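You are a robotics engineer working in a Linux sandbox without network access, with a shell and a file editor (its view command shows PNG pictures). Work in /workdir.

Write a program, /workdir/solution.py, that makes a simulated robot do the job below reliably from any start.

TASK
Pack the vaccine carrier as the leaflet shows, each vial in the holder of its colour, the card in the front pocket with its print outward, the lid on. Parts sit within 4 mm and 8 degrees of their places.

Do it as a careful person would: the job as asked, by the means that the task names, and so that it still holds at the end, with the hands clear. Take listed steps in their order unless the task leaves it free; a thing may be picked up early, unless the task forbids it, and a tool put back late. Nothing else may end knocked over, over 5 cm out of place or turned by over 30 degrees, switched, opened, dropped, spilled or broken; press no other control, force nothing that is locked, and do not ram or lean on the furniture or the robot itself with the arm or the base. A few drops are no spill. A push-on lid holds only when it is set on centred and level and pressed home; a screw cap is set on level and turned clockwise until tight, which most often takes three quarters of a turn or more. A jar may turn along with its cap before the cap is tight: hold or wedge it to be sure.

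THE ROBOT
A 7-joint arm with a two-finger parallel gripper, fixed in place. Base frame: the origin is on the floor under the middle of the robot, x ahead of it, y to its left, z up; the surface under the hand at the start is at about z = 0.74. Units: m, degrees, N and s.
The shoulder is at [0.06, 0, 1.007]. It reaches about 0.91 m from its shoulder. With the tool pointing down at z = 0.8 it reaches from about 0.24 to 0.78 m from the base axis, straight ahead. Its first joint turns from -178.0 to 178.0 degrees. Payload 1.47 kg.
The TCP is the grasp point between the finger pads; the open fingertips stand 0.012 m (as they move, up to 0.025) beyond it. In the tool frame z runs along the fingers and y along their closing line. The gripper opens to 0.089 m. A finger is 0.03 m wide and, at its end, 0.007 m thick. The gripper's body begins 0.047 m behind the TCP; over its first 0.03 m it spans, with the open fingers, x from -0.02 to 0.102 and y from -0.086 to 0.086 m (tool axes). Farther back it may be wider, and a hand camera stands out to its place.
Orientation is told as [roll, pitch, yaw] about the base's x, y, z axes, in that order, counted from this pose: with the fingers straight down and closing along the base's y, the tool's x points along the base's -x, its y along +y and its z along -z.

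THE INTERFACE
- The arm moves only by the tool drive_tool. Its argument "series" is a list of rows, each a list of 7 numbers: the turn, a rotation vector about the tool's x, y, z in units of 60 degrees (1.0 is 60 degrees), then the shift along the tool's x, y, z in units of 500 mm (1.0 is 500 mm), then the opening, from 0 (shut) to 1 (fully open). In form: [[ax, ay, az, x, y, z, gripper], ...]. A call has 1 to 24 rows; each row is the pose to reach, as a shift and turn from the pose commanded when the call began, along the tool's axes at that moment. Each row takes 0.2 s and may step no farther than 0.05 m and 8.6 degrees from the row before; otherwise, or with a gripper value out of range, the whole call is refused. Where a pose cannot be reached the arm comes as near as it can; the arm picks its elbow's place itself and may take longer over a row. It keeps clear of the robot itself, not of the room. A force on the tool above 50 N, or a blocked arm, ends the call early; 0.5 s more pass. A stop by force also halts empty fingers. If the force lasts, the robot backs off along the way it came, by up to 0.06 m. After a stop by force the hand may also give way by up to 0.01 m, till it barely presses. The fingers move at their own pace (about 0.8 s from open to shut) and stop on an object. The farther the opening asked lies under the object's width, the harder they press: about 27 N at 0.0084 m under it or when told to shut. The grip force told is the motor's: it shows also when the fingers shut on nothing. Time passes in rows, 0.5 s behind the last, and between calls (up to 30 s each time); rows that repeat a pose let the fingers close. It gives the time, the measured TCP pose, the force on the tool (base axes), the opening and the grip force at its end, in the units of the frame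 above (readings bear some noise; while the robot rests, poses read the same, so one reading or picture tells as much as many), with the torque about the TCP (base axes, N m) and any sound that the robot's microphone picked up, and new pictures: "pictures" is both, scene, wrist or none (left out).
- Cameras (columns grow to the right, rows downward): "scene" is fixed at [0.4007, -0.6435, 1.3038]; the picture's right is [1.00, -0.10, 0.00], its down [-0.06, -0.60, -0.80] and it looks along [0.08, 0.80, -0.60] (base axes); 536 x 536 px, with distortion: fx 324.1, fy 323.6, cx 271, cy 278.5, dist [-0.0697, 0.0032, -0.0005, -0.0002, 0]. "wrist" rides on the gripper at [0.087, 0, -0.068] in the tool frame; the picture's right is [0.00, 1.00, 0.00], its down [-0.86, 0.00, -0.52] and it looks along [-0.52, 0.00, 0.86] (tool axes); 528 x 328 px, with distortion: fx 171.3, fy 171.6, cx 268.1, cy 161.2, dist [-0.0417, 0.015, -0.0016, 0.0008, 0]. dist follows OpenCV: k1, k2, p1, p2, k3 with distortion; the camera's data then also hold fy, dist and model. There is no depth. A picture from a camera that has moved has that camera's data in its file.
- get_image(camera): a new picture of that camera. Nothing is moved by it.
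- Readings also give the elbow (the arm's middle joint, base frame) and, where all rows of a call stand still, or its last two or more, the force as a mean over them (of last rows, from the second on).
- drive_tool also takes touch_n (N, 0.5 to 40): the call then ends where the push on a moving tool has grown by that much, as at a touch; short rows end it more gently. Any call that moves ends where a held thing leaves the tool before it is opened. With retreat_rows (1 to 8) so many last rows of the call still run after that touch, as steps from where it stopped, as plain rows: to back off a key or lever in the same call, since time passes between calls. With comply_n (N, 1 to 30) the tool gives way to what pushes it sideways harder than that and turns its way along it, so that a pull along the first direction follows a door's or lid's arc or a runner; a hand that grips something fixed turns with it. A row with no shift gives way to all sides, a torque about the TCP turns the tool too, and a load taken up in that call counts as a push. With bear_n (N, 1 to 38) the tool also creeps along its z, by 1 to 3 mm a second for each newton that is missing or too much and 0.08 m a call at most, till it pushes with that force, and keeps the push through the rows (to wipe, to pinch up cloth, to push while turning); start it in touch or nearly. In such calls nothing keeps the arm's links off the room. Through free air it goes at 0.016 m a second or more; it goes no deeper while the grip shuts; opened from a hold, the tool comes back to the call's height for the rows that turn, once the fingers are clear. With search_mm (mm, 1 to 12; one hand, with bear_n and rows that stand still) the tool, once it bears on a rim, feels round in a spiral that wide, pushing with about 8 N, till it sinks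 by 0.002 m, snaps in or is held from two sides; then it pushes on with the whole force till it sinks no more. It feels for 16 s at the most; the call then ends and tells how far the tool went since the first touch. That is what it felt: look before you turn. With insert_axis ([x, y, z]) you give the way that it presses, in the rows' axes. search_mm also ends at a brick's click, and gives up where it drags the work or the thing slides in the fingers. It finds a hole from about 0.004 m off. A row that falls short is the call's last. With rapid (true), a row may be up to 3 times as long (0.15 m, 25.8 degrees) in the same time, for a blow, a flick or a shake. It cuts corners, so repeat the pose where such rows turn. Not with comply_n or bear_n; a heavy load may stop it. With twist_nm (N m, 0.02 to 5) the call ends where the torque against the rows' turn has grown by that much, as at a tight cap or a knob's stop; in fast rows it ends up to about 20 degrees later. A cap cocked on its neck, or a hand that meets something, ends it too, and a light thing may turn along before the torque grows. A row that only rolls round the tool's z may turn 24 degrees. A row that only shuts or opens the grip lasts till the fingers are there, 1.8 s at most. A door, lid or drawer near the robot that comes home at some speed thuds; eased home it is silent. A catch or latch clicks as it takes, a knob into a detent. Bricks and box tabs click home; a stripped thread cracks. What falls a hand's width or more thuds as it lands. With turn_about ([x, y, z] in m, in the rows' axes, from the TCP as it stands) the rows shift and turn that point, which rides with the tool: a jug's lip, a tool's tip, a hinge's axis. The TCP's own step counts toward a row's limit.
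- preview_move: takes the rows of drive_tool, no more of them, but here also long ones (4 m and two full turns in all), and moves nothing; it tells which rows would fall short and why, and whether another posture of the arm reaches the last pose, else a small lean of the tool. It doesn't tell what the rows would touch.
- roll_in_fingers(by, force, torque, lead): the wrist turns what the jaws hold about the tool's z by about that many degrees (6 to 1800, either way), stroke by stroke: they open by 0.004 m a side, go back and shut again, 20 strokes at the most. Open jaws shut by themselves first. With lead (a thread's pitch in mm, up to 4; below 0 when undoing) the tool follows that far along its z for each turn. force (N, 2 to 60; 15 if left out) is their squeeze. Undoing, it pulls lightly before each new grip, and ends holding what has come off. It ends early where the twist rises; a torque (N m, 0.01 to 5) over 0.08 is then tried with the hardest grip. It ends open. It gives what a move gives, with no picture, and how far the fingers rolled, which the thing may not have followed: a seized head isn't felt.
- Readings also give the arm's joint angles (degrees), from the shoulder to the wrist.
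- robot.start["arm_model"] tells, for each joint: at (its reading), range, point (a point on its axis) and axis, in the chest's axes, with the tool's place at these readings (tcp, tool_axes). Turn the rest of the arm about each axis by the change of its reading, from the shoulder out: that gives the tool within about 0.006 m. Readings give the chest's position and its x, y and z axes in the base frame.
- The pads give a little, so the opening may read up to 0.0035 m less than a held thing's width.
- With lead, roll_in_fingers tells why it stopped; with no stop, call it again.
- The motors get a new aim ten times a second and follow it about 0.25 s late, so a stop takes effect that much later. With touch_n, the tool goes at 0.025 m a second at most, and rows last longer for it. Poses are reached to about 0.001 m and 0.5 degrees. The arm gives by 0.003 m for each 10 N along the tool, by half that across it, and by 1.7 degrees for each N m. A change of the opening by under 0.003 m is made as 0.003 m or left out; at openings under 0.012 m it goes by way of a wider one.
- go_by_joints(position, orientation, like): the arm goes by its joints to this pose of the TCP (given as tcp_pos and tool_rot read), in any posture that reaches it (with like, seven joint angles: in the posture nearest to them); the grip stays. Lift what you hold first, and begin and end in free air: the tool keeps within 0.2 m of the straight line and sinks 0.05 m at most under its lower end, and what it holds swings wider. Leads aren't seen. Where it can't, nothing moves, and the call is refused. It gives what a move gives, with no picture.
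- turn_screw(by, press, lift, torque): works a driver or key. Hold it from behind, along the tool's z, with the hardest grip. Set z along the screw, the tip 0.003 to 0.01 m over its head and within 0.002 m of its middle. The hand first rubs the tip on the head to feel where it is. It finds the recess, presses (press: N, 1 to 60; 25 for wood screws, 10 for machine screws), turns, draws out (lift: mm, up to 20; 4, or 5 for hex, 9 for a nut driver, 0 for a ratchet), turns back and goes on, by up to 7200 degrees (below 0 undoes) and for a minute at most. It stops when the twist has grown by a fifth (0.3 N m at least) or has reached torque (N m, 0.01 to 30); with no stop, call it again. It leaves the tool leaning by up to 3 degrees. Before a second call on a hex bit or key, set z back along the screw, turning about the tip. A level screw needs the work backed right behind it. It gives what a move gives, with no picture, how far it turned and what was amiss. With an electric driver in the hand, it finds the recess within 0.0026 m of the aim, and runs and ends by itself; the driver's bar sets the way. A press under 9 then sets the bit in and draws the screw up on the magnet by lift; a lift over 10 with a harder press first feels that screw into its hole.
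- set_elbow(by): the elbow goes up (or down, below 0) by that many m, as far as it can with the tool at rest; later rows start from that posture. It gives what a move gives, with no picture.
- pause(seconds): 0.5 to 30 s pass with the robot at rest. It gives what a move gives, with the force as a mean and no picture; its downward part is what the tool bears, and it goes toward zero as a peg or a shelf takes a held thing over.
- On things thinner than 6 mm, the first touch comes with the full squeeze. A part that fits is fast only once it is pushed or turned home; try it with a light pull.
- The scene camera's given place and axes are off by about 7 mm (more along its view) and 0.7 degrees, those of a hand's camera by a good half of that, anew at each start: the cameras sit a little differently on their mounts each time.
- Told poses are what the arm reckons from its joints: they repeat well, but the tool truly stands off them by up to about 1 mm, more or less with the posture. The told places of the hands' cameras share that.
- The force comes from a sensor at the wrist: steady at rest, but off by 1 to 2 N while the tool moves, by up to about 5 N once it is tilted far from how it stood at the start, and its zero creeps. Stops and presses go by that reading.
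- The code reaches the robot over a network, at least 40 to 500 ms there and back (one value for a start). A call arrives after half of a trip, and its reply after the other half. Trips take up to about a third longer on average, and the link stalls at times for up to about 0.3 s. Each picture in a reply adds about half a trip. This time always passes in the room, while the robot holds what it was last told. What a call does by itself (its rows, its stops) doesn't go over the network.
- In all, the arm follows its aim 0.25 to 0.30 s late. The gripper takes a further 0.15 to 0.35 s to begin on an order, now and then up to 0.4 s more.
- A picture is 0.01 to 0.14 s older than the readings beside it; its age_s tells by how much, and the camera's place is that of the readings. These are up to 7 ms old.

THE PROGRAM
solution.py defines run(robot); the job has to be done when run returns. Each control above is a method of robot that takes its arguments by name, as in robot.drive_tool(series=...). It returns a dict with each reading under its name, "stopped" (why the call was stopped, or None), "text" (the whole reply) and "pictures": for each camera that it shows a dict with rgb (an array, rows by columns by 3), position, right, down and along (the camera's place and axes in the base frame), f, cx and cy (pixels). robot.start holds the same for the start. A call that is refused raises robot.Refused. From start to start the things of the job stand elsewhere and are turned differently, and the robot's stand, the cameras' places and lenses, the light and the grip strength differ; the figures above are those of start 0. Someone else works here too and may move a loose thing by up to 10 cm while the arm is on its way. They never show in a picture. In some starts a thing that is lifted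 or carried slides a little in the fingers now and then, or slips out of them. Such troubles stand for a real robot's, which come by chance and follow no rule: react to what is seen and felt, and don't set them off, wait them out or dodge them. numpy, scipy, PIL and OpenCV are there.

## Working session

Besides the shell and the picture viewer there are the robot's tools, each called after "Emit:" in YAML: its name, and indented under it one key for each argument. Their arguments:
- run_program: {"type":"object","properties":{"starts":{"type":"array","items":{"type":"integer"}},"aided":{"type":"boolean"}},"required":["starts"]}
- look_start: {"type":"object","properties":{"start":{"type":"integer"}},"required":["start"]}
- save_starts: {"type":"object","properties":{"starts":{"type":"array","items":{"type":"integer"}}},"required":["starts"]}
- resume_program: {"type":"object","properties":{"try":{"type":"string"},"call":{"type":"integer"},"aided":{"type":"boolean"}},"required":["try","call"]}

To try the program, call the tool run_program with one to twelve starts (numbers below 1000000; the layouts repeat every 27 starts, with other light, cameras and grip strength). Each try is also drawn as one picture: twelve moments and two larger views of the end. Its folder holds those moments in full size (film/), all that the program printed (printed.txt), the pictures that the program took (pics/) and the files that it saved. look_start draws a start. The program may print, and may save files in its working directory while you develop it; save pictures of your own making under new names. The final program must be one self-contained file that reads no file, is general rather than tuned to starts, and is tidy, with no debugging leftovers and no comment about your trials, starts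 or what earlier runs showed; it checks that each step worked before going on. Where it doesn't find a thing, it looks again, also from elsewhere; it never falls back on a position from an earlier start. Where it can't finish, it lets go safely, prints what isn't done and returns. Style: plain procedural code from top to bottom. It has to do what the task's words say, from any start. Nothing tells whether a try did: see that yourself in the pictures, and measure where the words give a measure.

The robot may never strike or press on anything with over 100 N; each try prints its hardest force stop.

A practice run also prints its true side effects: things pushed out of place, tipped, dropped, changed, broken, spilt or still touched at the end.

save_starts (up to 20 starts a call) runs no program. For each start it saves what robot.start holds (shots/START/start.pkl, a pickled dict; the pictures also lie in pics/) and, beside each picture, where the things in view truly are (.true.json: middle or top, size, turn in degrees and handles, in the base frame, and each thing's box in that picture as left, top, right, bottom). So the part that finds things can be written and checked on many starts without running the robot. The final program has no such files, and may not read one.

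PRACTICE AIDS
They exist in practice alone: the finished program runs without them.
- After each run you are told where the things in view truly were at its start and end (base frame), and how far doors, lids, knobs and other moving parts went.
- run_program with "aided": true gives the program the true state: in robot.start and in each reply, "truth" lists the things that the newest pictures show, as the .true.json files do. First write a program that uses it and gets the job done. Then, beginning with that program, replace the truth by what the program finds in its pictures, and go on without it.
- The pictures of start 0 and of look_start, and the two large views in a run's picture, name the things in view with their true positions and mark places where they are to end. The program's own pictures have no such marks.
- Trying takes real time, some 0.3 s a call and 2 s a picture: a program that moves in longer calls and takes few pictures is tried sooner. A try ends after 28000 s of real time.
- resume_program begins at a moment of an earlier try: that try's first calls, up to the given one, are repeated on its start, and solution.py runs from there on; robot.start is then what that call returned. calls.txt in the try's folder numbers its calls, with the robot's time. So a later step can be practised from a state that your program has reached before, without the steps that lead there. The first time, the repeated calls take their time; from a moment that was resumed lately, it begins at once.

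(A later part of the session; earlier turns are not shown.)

```bash
cd /workdir && ls && wc -l src/*.py && cat build.sh && cat src/a_models.py src/b_vision.py
```

```text
P.pkl
base.py
build.sh
dev.py
exp1.py
exp2.py
geo.py
m1.py
m2.py
m3.py
m4.py
m5.py
meas.py
montage.py
pics
reach.py
runs
shots
show.py
solution.py
src
src_v1
start0
t1.py
t2.py
t3.py
t4.py
t5.py
t6.py
t7.py
tail.py
v
vw.py
  292 src/a_models.py
  195 src/b_vision.py
  132 src/c_motion.py
  147 src/d_find.py
   79 src/e_plan.py
  163 src/f_handle.py
   98 src/z_run.py
 1106 total
#!/bin/bash
# ./build.sh clean -> final; ./build.sh -> with logging; ./build.sh exp.py -> with logging and an experiment
cd /workdir
cat src/[a-z]_*.py > solution.py
if [ "$1" != clean ]; then cat tail.py $1 >> solution.py; fi
python3 -c "import ast;ast.parse(open('/workdir/solution.py').read())" && wc -l solution.py
"""Packs the vaccine carrier in the order of its leaflet.

Every thing has a small model: boxes for clearance and hiding, edges and colour
spots for finding it in the wrist camera's pictures. Lengths are in m and angles in
degrees. A thing's frame lies in the middle of its underside, y along its length.
"""
import cv2
import numpy as np
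from numpy.linalg import inv, norm
from scipy.spatial.transform import Rotation

STATE = {}


# ---------------------------------------------------------------- frames and boxes

DOWN = np.diag([-1.0, 1.0, -1.0, 1.0])


def frame(x=0.0, y=0.0, z=0.0, yaw=0.0, pitch=0.0, roll=0.0):
    pose = np.eye(4)
    pose[:3, :3] = Rotation.from_euler('xyz', [roll, pitch, yaw], degrees=True).as_matrix()
    pose[:3, 3] = x, y, z
    return pose


def nudge(step):
    """The frame of a shift and a rotation vector (radians)."""
    pose = frame(*step[:3])
    pose[:3, :3] = Rotation.from_rotvec(step[3:6]).as_matrix()
    return pose


def apply(pose, points):
    return np.asarray(points) @ pose[:3, :3].T + pose[:3, 3]


def yaw_of(pose):
    return np.degrees(np.arctan2(pose[1, 0], pose[0, 0]))


def tilt_of(pose):
    return np.degrees(np.arccos(min(1.0, pose[2, 2])))


def wrap(angle, period=360):
    return (angle + period / 2) % period - period / 2


def unit(vectors):
    return vectors / np.maximum(norm(vectors, axis=-1, keepdims=True), 1e-12)


def box(x0, x1, y0, y1, z0, z1):
    """One box as five rows: middle, half sizes and three axes."""
    low, high = np.array([x0, y0, z0]), np.array([x1, y1, z1])
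    return np.array([[(low + high) / 2, abs(high - low) / 2, *np.eye(3)]])


def block(half_x, half_y, z0, z1):
    return box(-half_x, half_x, -half_y, half_y, z0, z1)


def moved(boxes, pose):
    result = boxes.copy()
    result[:, 0] = apply(pose, boxes[:, 0])
    result[:, 2:] = boxes[:, 2:] @ pose[:3, :3].T
    return result


def around(boxes, times):
    return np.concatenate([moved(boxes, frame(yaw=360 * k / times)) for k in range(times)])


def lowest(boxes):
    return (boxes[:, 0, 2] - (abs(boxes[:, 2:, 2]) * boxes[:, 1]).sum(1)).min()


def gap(first, second):
    """The least clearance between two sets of boxes, below zero where they overlap."""
    apart = first[:, None, 0] - second[None, :, 0]
    spans = norm(first[:, 1], axis=1)[:, None] + norm(second[:, 1], axis=1)
    i, j = np.nonzero(norm(apart, axis=2) < spans + 0.02)
    a, b = first[i], second[j]
    crossed = np.cross(a[:, 2:, None], b[:, None, 2:]).reshape(-1, 9, 3)
    axes = unit(np.concatenate([a[:, 2:], b[:, 2:], crossed], axis=1))
    room = abs(np.einsum('nki,ni->nk', axes, apart[i, j]))
    for boxes in a, b:
        room -= np.einsum('nkj,nj->nk', abs(axes @ boxes[:, 2:].transpose(0, 2, 1)), boxes[:, 1])
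    return np.where(room == 0, -1, room).max(1).min(initial=0.02)


def hidden(eye, points, boxes, grow, own=False):
    """Which points the boxes hide from the eye; a thing's own box never hides what lies on it."""
    start = np.einsum('mij,mj->mi', boxes[:, 2:], eye - boxes[:, 0])
    ray = np.einsum('mij,nj->nmi', boxes[:, 2:], points - eye) + 1e-12
    near = (-np.sign(ray) * (boxes[:, 1] + grow) - start) / ray
    far = (np.sign(ray) * (boxes[:, 1] + grow) - start) / ray
    enter, leave = near.max(2), far.min(2)
    hit = (enter < leave) & (enter > 0) & (enter < 1)
    return (hit & (leave < 1) if own else hit).any(1)


# ---------------------------------------------------------------- the hand

def tip_length(width):
    """How far the fingertips stand beyond the TCP at this opening."""
    return np.sqrt(0.055 ** 2 - (width / 2 - 0.0088) ** 2) - 0.030


def hand_boxes(width):
    pad, tip = width / 2, tip_length(width)
    finger = np.concatenate([
        box(-0.0155, 0.0155, pad, pad + 0.007, tip - 0.012, tip),
        box(-0.0155, 0.0155, pad, pad + 0.014, tip - 0.036, tip - 0.012),
        box(-0.012, 0.012, pad, pad + 0.024, tip - 0.050, tip - 0.036),
        box(-0.012, 0.012, pad - 0.002, pad + 0.034, tip - 0.068, tip - 0.050),
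        box(-0.008, 0.008, pad - 0.01, 0.052 + 0.41 * width, -0.075, tip - 0.064)])
    return np.concatenate([
        around(finger, 2), block(0.027, 0.054, -0.10, -0.047), block(0.045, 0.054, -0.26, -0.10),
        box(0.075, 0.114, -0.016, 0.016, -0.097, -0.059), box(-0.06, -0.03, -0.02, 0.02, -0.12, -0.075)])


# ---------------------------------------------------------------- models of the things

LIGHT, RED, GREEN, BLUE = np.array([[0.3, 0.59, 0.11], [1, 0, 0], [0, 1, 0], [0, 0, 1]])
TINT = {'green': GREEN - RED, 'orange': RED - BLUE, 'blue': BLUE - RED, 'red': RED - GREEN,
        'yellow': (RED + GREEN) / 2 - BLUE}
HUES = {'green': (135, 32, 0.22), 'orange': (25, 15, 0.45), 'yellow': (51, 12, 0.3),
        'blue': (220, 20, 0.45), 'red': (356, 16, 0.35)}
ALWAYS, FAR, NEAR = 0, 1, -1
POINT, ALONG, INWARD, FACING, CHANNEL = (slice(k, k + 3) for k in range(0, 15, 3))
CONTRAST, EITHER, GROUP = 15, 16, 17


def edge(points, along, inward, channel, contrast, facing=(0, 0, 0), either=False):
    """Edge samples: brighter in the channel on the inward side (or on either side), and
    only to be used from where `facing` points."""
    rows = np.zeros((len(points), 18))
    rows[:, POINT], rows[:, ALONG], rows[:, INWARD] = points, along, inward
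    rows[:, FACING], rows[:, CHANNEL] = facing, channel
    rows[:, CONTRAST], rows[:, EITHER] = contrast, either
    return rows


def line(start, end, count, inward, channel, contrast, facing=(0, 0, 0), either=False):
    points = np.linspace(start, end, 2 * count + 1)[1::2]
    return edge(points, unit(np.subtract(end, start)), inward, channel, contrast, facing, either)


def outline(half_x, half_y, z, counts, channel, contrast, side=ALWAYS, either=False, at=(0, 0)):
    """A level rectangle; side tells whether only its far or its near edges count."""
    rows, middle = [], np.array([*at, z])
    for out, count in zip(np.array([[0, 1, 0], [1, 0, 0], [0, -1, 0], [-1, 0, 0]]), counts * 2):
        centre = middle + out * [half_x, half_y, 0]
        span = 0.85 * out[[1, 0, 2]] * [half_x, half_y, 0]
        rows.append(line(centre - span, centre + span, count, -out, channel, contrast, -side * out, either))
    return np.vstack(rows)


def ring(radius, z, channel, contrast, side, rise=0.0, either=False):
    """A level circle; rise (1 or -1) tells that its colour lies above or below it."""
    angles = np.arange(20) * np.pi / 10
    out = np.stack([np.cos(angles), np.sin(angles), 0 * angles], axis=1)
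    inward = (-rise * out + [0, 0, rise]) if rise else -out
    return edge(radius * out + [0, 0, z], np.cross([0, 0, 1], out), inward, channel, contrast, -side * out, either)


def spots(colour, xs, ys, z):
    return [(x, y, z, colour) for x in xs for y in ys]


def model(boxes, edges, marks, period):
    """period is the least turn about z that leaves the thing looking the same (0: round)."""
    for group, rows in enumerate(edges):
        rows[:, GROUP] = group
    return {'boxes': np.concatenate(boxes), 'edges': np.vstack(edges), 'period': period,
            'spots': np.array([mark[:3] for mark in marks]), 'colours': [mark[3] for mark in marks]}


RIM, PLATFORM, RAILS = 0.1475, 0.044, 0.054
BAYS = {'green': -0.036, 'orange': 0.036}
CELLS = (-0.0465, -0.0155, 0.0155, 0.0465)


def carrier_model(empty):
    """The carrier with the labels on its floor, or by its rim alone."""
    sides = [box(0.1025, 0.125, -0.125, 0.125, 0, RIM), box(0.0685, 0.1025, 0.0685, 0.1025, 0, 0.132),
             box(0.0585, 0.0685, 0.0585, 0.0685, 0, 0.099)]
    rails = [box(0.0115, 0.0175, -0.056, 0.056, 0, RAILS), box(0.0545, 0.0595, -0.056, 0.056, 0, RAILS),
             box(-0.056, 0.056, 0.065, 0.069, 0, RAILS)]
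    boxes = [around(np.concatenate(sides), 4), around(np.concatenate(rails), 2),
             block(0.0685, 0.0685, 0, PLATFORM), box(-0.132, -0.125, -0.033, 0.033, 0.048, 0.110)]
    edges = [outline(0.1102, 0.1102, RIM, (18, 18), RED, 60), outline(0.1023, 0.1023, RIM, (12, 12), -LIGHT, 25)]
    marks = spots('blue', (-0.118, 0.118), (-0.09, 0, 0.09), RIM) + spots('blue', (-0.09, 0, 0.09), (-0.118, 0.118), RIM)
    if not empty:
        return model(boxes, edges, marks, 90)
    edges += [outline(0.016, 0.060, PLATFORM, (3, 8), -RED, 40, at=(BAYS['green'], 0)),
              outline(0.0157, 0.0597, PLATFORM, (3, 8), -BLUE, 40, at=(BAYS['orange'], 0))]
    for colour, x in BAYS.items():
        marks += spots(colour, (x - 0.012, x + 0.012), (-0.055, 0.055), PLATFORM)
    return model(boxes, edges, marks, 360)


def holder_model(colour):
    lit = GREEN if colour == 'green' else RED
    cells = np.vstack([outline(0.0121, 0.0121, 0.0275, (3, 3), -lit, 25, at=(0, y)) for y in CELLS])
    edges = [cells, outline(0.0167, 0.063, 0.0277, (4, 12), TINT[colour], 35, FAR)]
    marks = spots(colour, (-0.0145, 0.0145), CELLS, 0.028) + spots(colour, (0,), (-0.031, 0, 0.031), 0.028)
    return model([block(0.017, 0.063, 0, 0.028)], edges, marks, 180)


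def vial_model(colour):
    edges = [ring(0.0085, 0.047, TINT[colour], 35, FAR), ring(0.0085, 0.045, TINT[colour], 35, NEAR, 1),
             ring(0.011, 0.028, -BLUE, 14, NEAR, -1), ring(0.011, 0.0212, -BLUE, 14, NEAR, 1),
             ring(0.011, 0.003, LIGHT, 15, NEAR, 1, either=True)]
    marks = spots(colour, (-0.004, 0, 0.004), (-0.004, 0, 0.004), 0.047)
    return model([block(0.011, 0.011, 0, 0.036), block(0.0085, 0.0085, 0.036, 0.047)], edges, marks, 0)


def pack_model():
    edges = [ring(0.0106, 0.1093, TINT['blue'], 35, FAR), outline(0.014, 0.0658, 0.0848, (4, 12), LIGHT, 20),
             outline(0.0145, 0.066, 0.004, (4, 12), LIGHT, 15, NEAR, either=True)]
    marks = spots('blue', (-0.005, 0, 0.005), (-0.005, 0, 0.005), 0.110)
    marks += spots('plain', (-0.008, 0.008), (-0.055, -0.04, 0.04, 0.055), 0.085)
    return model([block(0.015, 0.0665, 0, 0.087), block(0.011, 0.011, 0.087, 0.110)], edges, marks, 180)


def thermometer_model():
    edges = [outline(0.0058, 0.019, 0.05, (3, 8), -TINT['yellow'], 30),
             outline(0.009, 0.025, 0.049, (4, 10), TINT['yellow'], 35, FAR),
             outline(0.008, 0.024, 0.001, (4, 10), TINT['yellow'], 25, NEAR)]
    marks = spots('yellow', (-0.005, 0, 0.005), (-0.022, 0.022), 0.05) + spots('plain', (0,), (-0.012, 0, 0.012), 0.05)
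    return model([block(0.009, 0.025, 0, 0.05)], edges, marks, 180)


def cover_model():
    edges = [outline(0.0663, 0.0663, 0.0125, (12, 12), LIGHT, 12, either=True),
             outline(0.0086, 0.0293, 0.030, (4, 12), LIGHT, 12, either=True)]
    marks = spots('plain', (-0.05, -0.03, 0.03, 0.05), (-0.05, 0, 0.05), 0.013)
    return model([block(0.0665, 0.0665, 0, 0.013), block(0.009, 0.030, 0.013, 0.031)], edges, marks, 180)


def card_model():
    front = (-1, 0, 0)
    band = [line((-0.001, -0.025, z), (-0.001, 0.025, z), 10, (rise, 0, rise), TINT['red'], 35, front)
            for z, rise in ((0.087, 1), (0.109, -1))]
    sides = [line((0, y, 0.032), (0, y, 0.108), 12, (0, -y, 0), LIGHT, 20, either=True) for y in (-0.028, 0.028)]
    top = line((0, -0.025, 0.110), (0, 0.025, 0.110), 10, (1, 0, -1), LIGHT, 20, (1, 0, 0), either=True)
    marks = [mark for z in (0.091, 0.106) for mark in spots('red', (-0.001,), (-0.022, -0.008, 0.008, 0.022), z)]
    marks += spots('plain', (-0.001,), (-0.02, 0, 0.02), 0.07)
    return model([block(0.001, 0.028, 0, 0.110)], [np.vstack(band), np.vstack(sides), top], marks, 360)


def lid_model():
    edges = [outline(0.1247, 0.1247, 0.028, (14, 14), LIGHT, 25), outline(0.0085, 0.054, 0.063, (3, 14), TINT['blue'], 35, FAR),
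             outline(0.0073, 0.040, 0.052, (0, 12), TINT['blue'], 25, NEAR)]
    marks = spots('blue', (0,), np.linspace(-0.045, 0.045, 7), 0.065)
    marks += spots('plain', (-0.1, -0.05, 0.05, 0.1), (-0.1, 0.1), 0.030)
    return model([block(0.125, 0.125, 0.009, 0.030), block(0.101, 0.101, 0, 0.009), block(0.0085, 0.055, 0.030, 0.065)],
                 edges, marks, 180)


MODELS = {'empty carrier': carrier_model(True), 'carrier': carrier_model(False), 'lid': lid_model(), 'pack': pack_model(),
          'green holder': holder_model('green'), 'orange holder': holder_model('orange'),
          'green vial': vial_model('green'), 'orange vial': vial_model('orange'),
          'thermometer': thermometer_model(), 'card': card_model(), 'cover': cover_model()}
COUNTS = {'lid': 1, 'pack': 4, 'green holder': 1, 'orange holder': 1, 'green vial': 4, 'orange vial': 4,
          'thermometer': 1, 'card': 1, 'cover': 1}


def boxes_of(things):
    return np.concatenate([np.zeros((0, 5, 3))] + [moved(MODELS[t['kind']]['boxes'], t['pose']) for t in things])


def others(thing):
    return [other for other in STATE['things'] if other is not thing]


def family(thing):
    return thing['kind'].split()[-1]


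def height_of(thing):
    boxes = MODELS[thing['kind']]['boxes']
    return (boxes[:, 0, 2] + boxes[:, 1, 2]).max()


def top_of(thing):
    return apply(thing['pose'], [0, 0, height_of(thing)])


# ---------------------------------------------------------------- pictures

def make_view(picture, tool, width):
    told = np.eye(4)
    told[:3] = np.array([picture[key] for key in ('right', 'down', 'along', 'position')]).T
    rgb = np.asarray(picture['rgb'], np.float32)
    return {'rgb': rgb, 'told': told, 'tool': tool, 'hand': moved(hand_boxes(width), tool),
            'hsv': cv2.cvtColor(cv2.GaussianBlur(rgb, (0, 0), 0.6), cv2.COLOR_RGB2HSV),
            'lens': (picture['f'], picture.get('fy', picture['f']), picture['cx'], picture['cy'],
                     *picture.get('dist', np.zeros(5)))}


def camera_of(view):
    return view['told'] @ STATE['mount']


def project(view, points):
    """The pixels of base-frame points, and which of them lie in the picture."""
    fx, fy, cx, cy, k1, k2, p1, p2, k3 = view['lens']
    local = apply(inv(camera_of(view)), points)
    depth = np.maximum(local[..., 2], 1e-3)
    x, y = np.clip(local[..., 0] / depth, -3, 3), np.clip(local[..., 1] / depth, -3, 3)
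    r2 = x * x + y * y
    radial = 1 + r2 * (k1 + r2 * (k2 + r2 * k3))
    u = fx * (x * radial + 2 * p1 * x * y + p2 * (r2 + 2 * x * x)) + cx
    v = fy * (y * radial + p1 * (r2 + 2 * y * y) + 2 * p2 * x * y) + cy
    rows, columns = view['rgb'].shape[:2]
    inside = (depth > 0.03) & (r2 < 3.4) & (u > 3) & (u < columns - 4) & (v > 3) & (v < rows - 4)
    return np.stack([u, v], axis=-1), inside


def sample(image, pixels, method=cv2.INTER_LINEAR):
    return cv2.remap(image, pixels.astype(np.float32), None, method, borderMode=cv2.BORDER_REPLICATE)


def coloured(hsv, colour):
    if colour == 'plain':
        return (hsv[..., 1] < 0.3) & (hsv[..., 2] > 50)
    hue, spread, saturation = HUES[colour]
    return (abs(wrap(hsv[..., 0] - hue)) < spread) & (hsv[..., 1] > saturation) & (hsv[..., 2] > 25)


def visible(view, points, own, rest):
    eye = camera_of(view)[:3, 3]
    return (project(view, points)[1] & ~hidden(eye, points, view['hand'], 0.0015)
            & ~hidden(eye, points, own, 0.0005, own=True) & ~hidden(eye, points, rest, 0.001))


# ---------------------------------------------------------------- fitting a model to pictures

def trace(view, kind, pose, rest, span):
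    """Looks for the picture's edges within span pixels of the model's edges that are in sight.

    Gives those edges' rows and points, each one's offset in pixels (nan if it isn't found)
    and how that offset depends on the point's place."""
    edges = MODELS[kind]['edges']
    points, turn = apply(pose, edges[:, POINT]), pose[:3, :3].T
    facing = (edges[:, FACING] @ turn * unit(camera_of(view)[:3, 3] - points)).sum(1)
    keep = (facing >= 0) & visible(view, points, moved(MODELS[kind]['boxes'], pose), rest)
    edges, points = edges[keep], points[keep]
    if not keep.any():
        return edges, points, np.zeros(0), points
    pixels = project(view, points)[0]
    slope = (project(view, points[:, None] + 1e-5 * np.eye(3))[0] - pixels[:, None]) / 1e-5
    along = unit(np.einsum('ni,nij->nj', edges[:, ALONG] @ turn, slope))
    across = along[:, ::-1] * [-1, 1]
    across *= np.sign(np.einsum('ni,nij,nj->n', edges[:, INWARD] @ turn, slope, across))[:, None]
    steps = np.arange(-span - 1.25, span + 1.3, 0.25)
    strip = pixels[:, None] + steps[:, None] * across[:, None]
    colour = sum(sample(view['rgb'], strip + k * along[:, None], cv2.INTER_CUBIC) for k in (-1, 0, 1)) / 3
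    profile = np.einsum('nsc,nc->ns', colour, edges[:, CHANNEL])
    rise = profile[:, 4:] - profile[:, :-4]
    rise = np.where(edges[:, EITHER, None] > 0, abs(rise), rise)
    before, here, after, steps = rise[:, :-2], rise[:, 1:-1], rise[:, 2:], steps[3:-3]
    peaks = np.where((here >= before) & (here > after), here, 0)
    best = np.argmax(np.minimum(peaks, 2 * edges[:, CONTRAST, None]) * np.exp(-0.7 * (steps / span) ** 2), axis=1)
    a, b, c, strength = (table[np.arange(len(best)), best] for table in (before, here, after, peaks))
    offset = steps[best] + 0.125 * (a - c) / np.minimum(a - 2 * b + c, -1e-6)
    offset[strength < np.maximum(3.5, 0.25 * edges[:, CONTRAST])] = np.nan
    return edges, points, offset, np.einsum('nij,nj->ni', slope, across)


def levers(pivot, points, pull):
    """How the offsets change with small shifts and turns of the points in the pivot's axes."""
    pull = pull @ pivot[:3, :3]
    return np.hstack([pull, np.cross(apply(inv(pivot), points), pull)])


def fit(kind, pose, views, rest, freedom, pivot=None, spans=(3, 2, 1.5), calibrate=False):
    """Moves a model onto the pictures' edges. freedom holds the likely size of the three shifts
    and three turns in the pivot's frame; with calibrate, the camera's mount is fitted as well.

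    Gives the pose, the share of edges and of colour spots that agree, and the number of edges in sight."""
    shape = MODELS[kind]
    pivot = pose if pivot is None else pivot
    groups = int(shape['edges'][-1, GROUP]) + 1
    mount = [0.004] * 3 + [0.008] * 3 if calibrate else [0] * 6
    scale = np.hstack([freedom[:3], np.radians(freedom[3:]), mount, [0.2] * groups])
    total, start, mounted = np.zeros(len(scale)), pose, STATE['mount']
    for span in spans:
        rows, errors, seen = [], [], 0
        for view in views:
            edges, points, offset, pull = trace(view, kind, pose, rest, span)
            found = np.isfinite(offset)
            seen += len(found)
            bias = np.eye(groups)[edges[:, GROUP].astype(int)]
            rows.append(np.hstack([levers(pivot, points, pull), -levers(camera_of(view), points, pull), bias])[found])
            errors.append(offset[found])
        rows, errors = np.vstack(rows) * scale, np.hstack(errors)
        errors += rows[:, :12] @ total[:12]
        for width in np.array([3, 1.5, 1, 1]) * max(0.35, span / 5):
            weights = 1 / (1 + ((errors - rows @ total) / width) ** 2) / 0.5 ** 2
            total = np.linalg.solve(rows.T * weights @ rows + np.eye(len(scale)), rows.T @ (weights * errors))
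        pose = pivot @ nudge((total * scale)[:6]) @ inv(pivot) @ start
        STATE['mount'] = mounted @ nudge((total * scale)[6:12])
    agree = (abs(errors - rows @ total) < 0.7).sum() / max(seen, 1)
    return {'pose': pose, 'edges': agree, 'colour': colour_match(kind, pose, views, rest), 'seen': seen}


def colour_match(kind, pose, views, rest):
    """The least share, over the model's colours, of its spots in sight that show their colour (nan: none in sight)."""
    shape, matches = MODELS[kind], {}
    points = apply(pose, shape['spots'])
    for view in views:
        if kind == 'card' and apply(inv(pose), camera_of(view)[:3, 3])[0] > -0.03:
            continue
        shown = visible(view, points, moved(shape['boxes'], pose), rest)
        hsv = sample(view['hsv'], project(view, points)[0][None], cv2.INTER_NEAREST)[0]
        for k in np.flatnonzero(shown):
            matches.setdefault(shape['colours'][k], []).append(coloured(hsv[k], shape['colours'][k]))
    return min((np.mean(hits) for hits in matches.values()), default=np.nan)


# ---------------------------------------------------------------- searching a picture

GRID = 0.002


def guesses(kind, view, middle, radius, floor, count):
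    """The likeliest upright poses of a thing near a place, from a level map of one picture."""
    shape = MODELS[kind]
    edges = shape['edges'][shape['edges'][:, ALONG][:, 2] == 0]
    edges = edges[::1 + len(edges) // 90]
    size = norm(np.vstack([edges[:, POINT], shape['spots']])[:, :2], axis=1).max()
    stride, border = 1 + int(size / 0.09), int(size / GRID) + 2
    cells = np.arange(-int(radius / GRID) - border, int(radius / GRID) + border + 1) * GRID
    xs, ys = np.meshgrid(middle[0] + cells, middle[1] + cells, indexing='ij')
    inner, maps = len(cells) - 2 * border, {}

    def level(z):
        if z not in maps:
            pixels, inside = project(view, np.stack([xs, ys, np.full_like(xs, floor + z)], axis=-1))
            rgb = sample(view['rgb'], pixels)
            maps[z] = (inside, sample(view['hsv'], pixels, cv2.INTER_NEAREST),
                       cv2.Sobel(rgb, -1, 0, 1, scale=0.25), cv2.Sobel(rgb, -1, 1, 0, scale=0.25))
        return maps[z]

    def evidence(z, colour=None, channel=None, contrast=None, either=None, sector=None):
        key = z, colour, channel, contrast, either, sector
        if key not in maps:
            inside, hsv, rise_x, rise_y = level(z)
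            if colour:
                value = coloured(hsv, colour).astype(np.float32)
            else:
                cos, sin = np.float32(np.cos(sector * np.pi / 8)), np.float32(np.sin(sector * np.pi / 8))
                rise_x, rise_y = rise_x @ np.float32(channel), rise_y @ np.float32(channel)
                across, along = cos * rise_x + sin * rise_y, cos * rise_y - sin * rise_x
                value = np.clip(((abs(across) if either else across) - 0.7 * abs(along)) / contrast, 0, 1)
            maps[key] = cv2.dilate((100 * value * inside).astype(np.uint16), np.ones((stride, stride), np.uint8))
        return maps[key]

    def window(table, point):
        i, j = border + np.rint(point[:2] / GRID).astype(int)
        return table[i:i + inner:stride, j:j + inner:stride]

    yaws = np.arange(0, shape['period'] or 1, min(8, np.degrees(1.5 * stride * GRID / size)))
    best = best_yaw = 0
    for yaw in yaws:
        turn = frame(yaw=yaw)
        inward = apply(turn, edges[:, INWARD])
        sectors = np.rint(np.arctan2(inward[:, 1], inward[:, 0]) * 8 / np.pi).astype(int) % 16
        lines = sum(window(evidence(point[2], None, tuple(row[CHANNEL]), row[CONTRAST], row[EITHER], sector), point)
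                    for row, point, sector in zip(edges, apply(turn, edges[:, POINT]), sectors))
        colours = sum(window(evidence(point[2], colour), point)
                      for point, colour in zip(apply(turn, shape['spots']), shape['colours']))
        score = lines.astype(np.float32) * colours / (1e4 * len(edges) * len(shape['spots']))
        best_yaw, best = np.where(score > best, yaw, best_yaw), np.maximum(score, best)
    xs, ys, poses = window(xs, np.zeros(2)), window(ys, np.zeros(2)), []
    while len(poses) < count and best.max() > 0.1:
        peak = np.unravel_index(best.argmax(), best.shape)
        poses.append(frame(xs[peak], ys[peak], floor, best_yaw[peak]))
        best[np.hypot(xs - xs[peak], ys - ys[peak]) < 0.015] = 0
    return poses
```

```bash
cd /workdir && cat src/c_motion.py src/d_find.py
```

```text
# ---------------------------------------------------------------- moving the arm

REACH, FOLDED, FULL_OPENING = 0.638, 0.22, 0.0897


def note(reply):
    STATE['reply'] = reply
    STATE['tool'] = frame(*reply['tcp_pos'], *reply['tool_rot'][::-1]) @ DOWN
    if STATE['held']:
        STATE['held']['pose'] = STATE['tool'] @ STATE['held']['hold']
    return reply


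def stretch(tool):
    """How far this tool pose stretches the arm, from the shoulder to the wrist."""
    wrist = tool[:3, 3] - 0.247 * tool[:3, 2] - STATE['shoulder']
    along = wrist @ tool[:3, 2]
    return np.hypot(along, norm(wrist - along * tool[:3, 2]) - 0.076)


def within_reach(tool):
    while stretch(tool) > REACH + 0.002 and tool[0, 3] > 0.2:
        tool = frame(x=-0.001) @ tool
    return tool


def outward(point):
    """The heading over this point that leaves the last joint in the middle of its range."""
    return 180 + np.degrees(np.arctan2(point[1], point[0] - STATE['shoulder'][0]))


def coordinates(tool, last_joint=0.0):
    """Place, heading, pitch and roll; the heading is counted the way the last joint can turn."""
    roll, pitch, heading = Rotation.from_matrix((tool @ DOWN)[:3, :3]).as_euler('xyz', degrees=True)
    middle = outward(tool[:3, 3]) - last_joint
    return np.array([*tool[:3, 3], middle + wrap(heading - middle), pitch, roll])


def drive(poses, **options):
    """Runs the poses as rows. Tells whether a touch ended them; a slip or any other stop is raised."""
    rows = []
    for pose in poses:
        step = inv(STATE['tool']) @ pose
        turn = Rotation.from_matrix(step[:3, :3]).as_rotvec(degrees=True)
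        rows.append([float(value) for value in (*turn / 60, *step[:3, 3] / 0.5, STATE['opening'] / FULL_OPENING)])
    reply = note(STATE['robot'].drive_tool(series=rows, **options))
    stop, held = reply['stopped'] or '', STATE['held']
    if held and ('left the tool' in stop or reply['width'] < STATE['opening'] + 0.0005):
        STATE['held'] = None
        forget(held)
        raise RuntimeError(f"the {held['kind']} slipped out of the fingers")
    if stop and 'as was asked' not in stop:
        STATE['headroom'] = min(STATE['headroom'] + 0.02, 0.065)
        raise RuntimeError('the arm was stopped on its way')
    return bool(stop)


def glide(goal, pace=0.04, **options):
    """Moves along a straight line, pace m a row at the most. Tells whether a touch ended the move."""
    for _ in range(12):
        start = coordinates(STATE['tool'], STATE['reply']['joint angles'][6])
        change = coordinates(goal) - start
        count = max(norm(change[:3]) / pace, (abs(change[3]) + norm(change[4:])) / 7.5, 1)
        shares = np.linspace(0, 1, int(np.ceil(count)) + 1)[1:]
        if pace > 0.01 and count > 1:
            shares = np.cumsum(np.hstack([0.3, 0.7, np.ones(len(shares) - 1), 0.7, 0.3]))
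            shares /= shares[-1]
        poses = [within_reach(frame(*(start + share * change)) @ DOWN) for share in shares[:22]]
        if drive(poses + poses[-1:] * 2, **options):
            return True
        if norm(STATE['tool'][:3, 3] - poses[-1][:3, 3]) > 0.008:
            break
        if len(shares) <= 22:
            return False
    STATE['awkward'] = True
    raise RuntimeError('the arm fell short of its goal')


def set_opening(width):
    STATE['opening'] = float(np.clip(width, 0, FULL_OPENING))
    drive([STATE['tool']] * 3)
    return STATE['reply']['width']


def raised(tool, height):
    return frame(z=height) @ tool


def overhead(tool):
    """The tool pose, raised till the hand and its load pass over everything on the table."""
    boxes = hand_boxes(STATE['opening'])
    held = STATE['held']
    if held:
        boxes = np.concatenate([boxes, moved(MODELS[held['kind']]['boxes'], held['hold'])])
    top = max([STATE['table'] + RIM] + [-lowest(moved(boxes_of([thing]), DOWN)) for thing in others(held)])
    return raised(tool, max(0.0, top + STATE['headroom'] - lowest(moved(boxes, tool))))


def rise(pace=0.04):
    above = overhead(STATE['tool'])
    if above[2, 3] > STATE['tool'][2, 3] + 0.002:
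        glide(above, pace)


def travel(goal):
    """Goes up, across and down to a pose."""
    rise()
    glide(overhead(goal))
    if overhead(goal)[2, 3] > goal[2, 3] + 0.001:
        glide(goal)


def go_home():
    """Takes the empty hand from free air to high above the table, with the arm in its plain posture."""
    STATE['awkward'] = False
    note(STATE['robot'].go_by_joints(position=[0.42, 0.08, 1.08], orientation=[0, 0, -168], like=[12, -15, 0, 110, 0, 80, 0]))


def look():
    picture = STATE['robot'].get_image(camera='wrist')['pictures']['wrist']
    return make_view(picture, STATE['tool'], STATE['reply']['width'])


def watch(point, distance, heading, pitch, roll=0.0):
    """Takes a picture with the point in the clear part of the wrist camera's view."""
    back = frame(*(np.array([0.26, 0, -0.966]) * distance - STATE['camera']))
    while pitch > 0 and stretch(frame(*point, heading, pitch, roll) @ DOWN @ back) < FOLDED:
        pitch -= 3
    travel(frame(*point, heading, pitch, roll) @ DOWN @ back)
    return look()


# ---------------------------------------------------------------- finding the things

TRAY = 0.004
CALIBRATION_VIEWS = ((-115, 5, 0.27), (-65, 28, 0.20), (15, 0, 0.23), (65, 28, 0.20), (115, 8, 0.26))
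# Viewpoints as shifts along x and y, a turn from the outward heading, and a pitch.
AROUND = ((0, 0, 0, 20), (-0.12, 0, -70, 10), (0, 0, 80, 10))
STATIONS = (((-0.24, -0.36, -55, 10), (-0.02, -0.30, 0, 20), (-0.15, 0.38, 0, 20), (0.02, 0.28, 0, 25)),
            ((0.05, -0.42, 0, 35), (-0.22, -0.48, -30, 5), (-0.20, -0.12, 80, 10), (-0.20, 0.18, 60, 10), (-0.10, 0.52, 0, 25)))


def standing(kind, shift=0.008, height=0.004):
    """The freedom of a thing that stands upright."""
    return shift, shift, height, 0, 0, 600 * shift if MODELS[kind]['period'] else 0


def merit(result):
    return result['edges'] * (0.5 + 0.5 * np.fmin(result['colour'], 1)) * (result['seen'] >= 10)


def measure(thing, views, shift=0.004, height=0.002):
    """Fits a known, standing thing to the pictures anew."""
    return fit(thing['kind'], thing['pose'], views, boxes_of(others(thing)), standing(thing['kind'], shift, height))


def search(kind, views, middle, radius, known, count=1):
    """The best fits of a kind near a place that do not stand in a known thing or in each other."""
    rest, results, chosen = boxes_of(known), [], []
    floor = STATE['table'] + (0 if 'carrier' in kind or kind == 'lid' else TRAY)
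    for view in views:
        for pose in guesses(kind, view, middle, radius, floor, count + 1 + COUNTS.get(kind, 1)):
            if gap(moved(MODELS[kind]['boxes'], pose), rest) > -0.008:
                results.append(fit(kind, pose, views, rest, standing(kind), spans=(4, 2.5, 1.5)))
        chosen = []
        for result in sorted(results, key=merit, reverse=True):
            boxes = moved(MODELS[kind]['boxes'], result['pose'])
            sound = (merit(result) > 0.45 and result['colour'] > 0.2 and abs(result['pose'][2, 3] - floor) < 0.01
                     and result['seen'] > 0.3 * len(MODELS[kind]['edges']))
            if sound and len(chosen) < count and gap(boxes, boxes_of(chosen)) > -0.004:
                chosen.append(dict(result, kind=kind, packed=False))
        if len(chosen) == count and merit(chosen[-1]) > 0.8:
            break
    return chosen


def spot_carrier(kind, places):
    """Looks at one place after the other till the carrier is seen; gives its pose and the picture."""
    for x, y in places:
        point = np.array([x, y, STATE['table']])
        view = watch(point, 0.45, outward(point), 22)
        for result in search(kind, [view], point, 0.25, [STATE['held']] if STATE['held'] else []):
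            return result['pose'], view
    raise RuntimeError('the carrier is not to be seen')


def find_carrier():
    """Finds the carrier and, on it, the table's height and how the wrist camera sits on its mount."""
    pose, view = spot_carrier('empty carrier', ((0.60, 0.12), (0.55, -0.15), (0.50, 0.38)))
    point = apply(pose, [0, 0, RIM])
    views = [view] + [watch(point, distance, outward(point) + turn, pitch) for turn, pitch, distance in CALIBRATION_VIEWS]
    for spans in (6, 4, 3), (2, 1.5):
        result = fit('empty carrier', pose, views, boxes_of([]), standing('carrier'), spans=spans, calibrate=True)
        pose = result['pose']
    if merit(result) < 0.7:
        STATE['mount'] = np.eye(4)
        raise RuntimeError('the pictures of the carrier do not agree')
    STATE['table'] = pose[2, 3]
    STATE['carrier'] = {'kind': 'carrier', 'pose': pose, 'packed': True}
    STATE['things'] = [STATE['carrier']]


def shift_carrier(pose):
    """Notes that the carrier, with all that is in it, stands at this pose."""
    turn = yaw_of(pose) - yaw_of(STATE['carrier']['pose'])
    change = pose @ frame(yaw=wrap(turn, 90) - turn) @ inv(STATE['carrier']['pose'])
    for thing in STATE['things']:
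        if thing['packed']:
            thing['pose'] = change @ thing['pose']


def track_carrier(view):
    """Updates the carrier's pose from a picture, and looks for it anew if the picture shows that it is gone.

    Tells whether it stood where it was thought to."""
    carrier = STATE['carrier']
    result = measure(carrier, [view], 0.002, 0.0001)
    if result['seen'] < 20:
        return True
    if merit(result) > 0.6:
        shift = norm((result['pose'] - carrier['pose'])[:2, 3])
        shift_carrier(result['pose'])
        return shift < 0.002
    x, y = carrier['pose'][:2, 3]
    pose, view = spot_carrier('carrier', ((x, y), (x - 0.05, y - 0.15), (x - 0.05, y + 0.15)))
    point = apply(pose, [0, 0, RIM])
    views = [view] + [watch(point, 0.26, outward(point) + turn, 15) for turn in (-70, 70)]
    load = boxes_of([STATE['held']] if STATE['held'] else [])
    shift_carrier(fit('carrier', pose, views, load, standing('carrier'))['pose'])
    return False


def missing(kind):
    return COUNTS[kind] - sum(thing['kind'] == kind for thing in STATE['things'])


def forget(thing):
    """Strikes a thing from the known ones and notes where it was last thought to be."""
    STATE['things'] = others(thing)
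    STATE['last places'].append(thing['pose'][:3, 3])


def review(view, point):
    """Checks the loose things near a point that the picture shows well; raises if any of them is gone."""
    gone = []
    for thing in STATE['things']:
        if not thing['packed'] and norm(thing['pose'][:2, 3] - point[:2]) < 0.2:
            result = measure(thing, [view])
            if result['seen'] > 0.3 * len(MODELS[thing['kind']]['edges']) and merit(result) < 0.25:
                gone.append(thing)
    for thing in gone:
        forget(thing)
    if gone:
        raise RuntimeError(f"the {gone[0]['kind']} is no longer where it was")


def views_from(stations, middle, distance):
    points = [np.array([middle[0] + x, middle[1] + y, STATE['table'] + 0.04]) for x, y, _, _ in stations]
    return [watch(point, distance, outward(point) + turn, pitch) for point, (_, _, turn, pitch) in zip(points, stations)]


def survey():
    """Looks for the missing parts: around where they were last seen, then over the whole table."""
    while STATE['last places']:
        point = STATE['last places'].pop()
        views = views_from(AROUND, point, 0.26) if any(map(missing, COUNTS)) else []
        for kind in filter(missing, COUNTS):
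            STATE['things'] += search(kind, views, point, 0.15, STATE['things'], missing(kind))
    middle, views = STATE['carrier']['pose'][:3, 3], []
    for stations in STATIONS:
        if any(map(missing, COUNTS)):
            views += views_from(stations, middle, 0.33)
        for side in -0.28, 0.30:
            near = sorted(views, key=lambda view: abs(view['told'][1, 3] - middle[1] - side))
            near = [view for view in near if abs(view['told'][1, 3] - middle[1] - side) < 0.36]
            for kind in filter(missing, COUNTS):
                STATE['things'] += search(kind, near, middle + [-0.05, side, 0], 0.31, STATE['things'], missing(kind))
```

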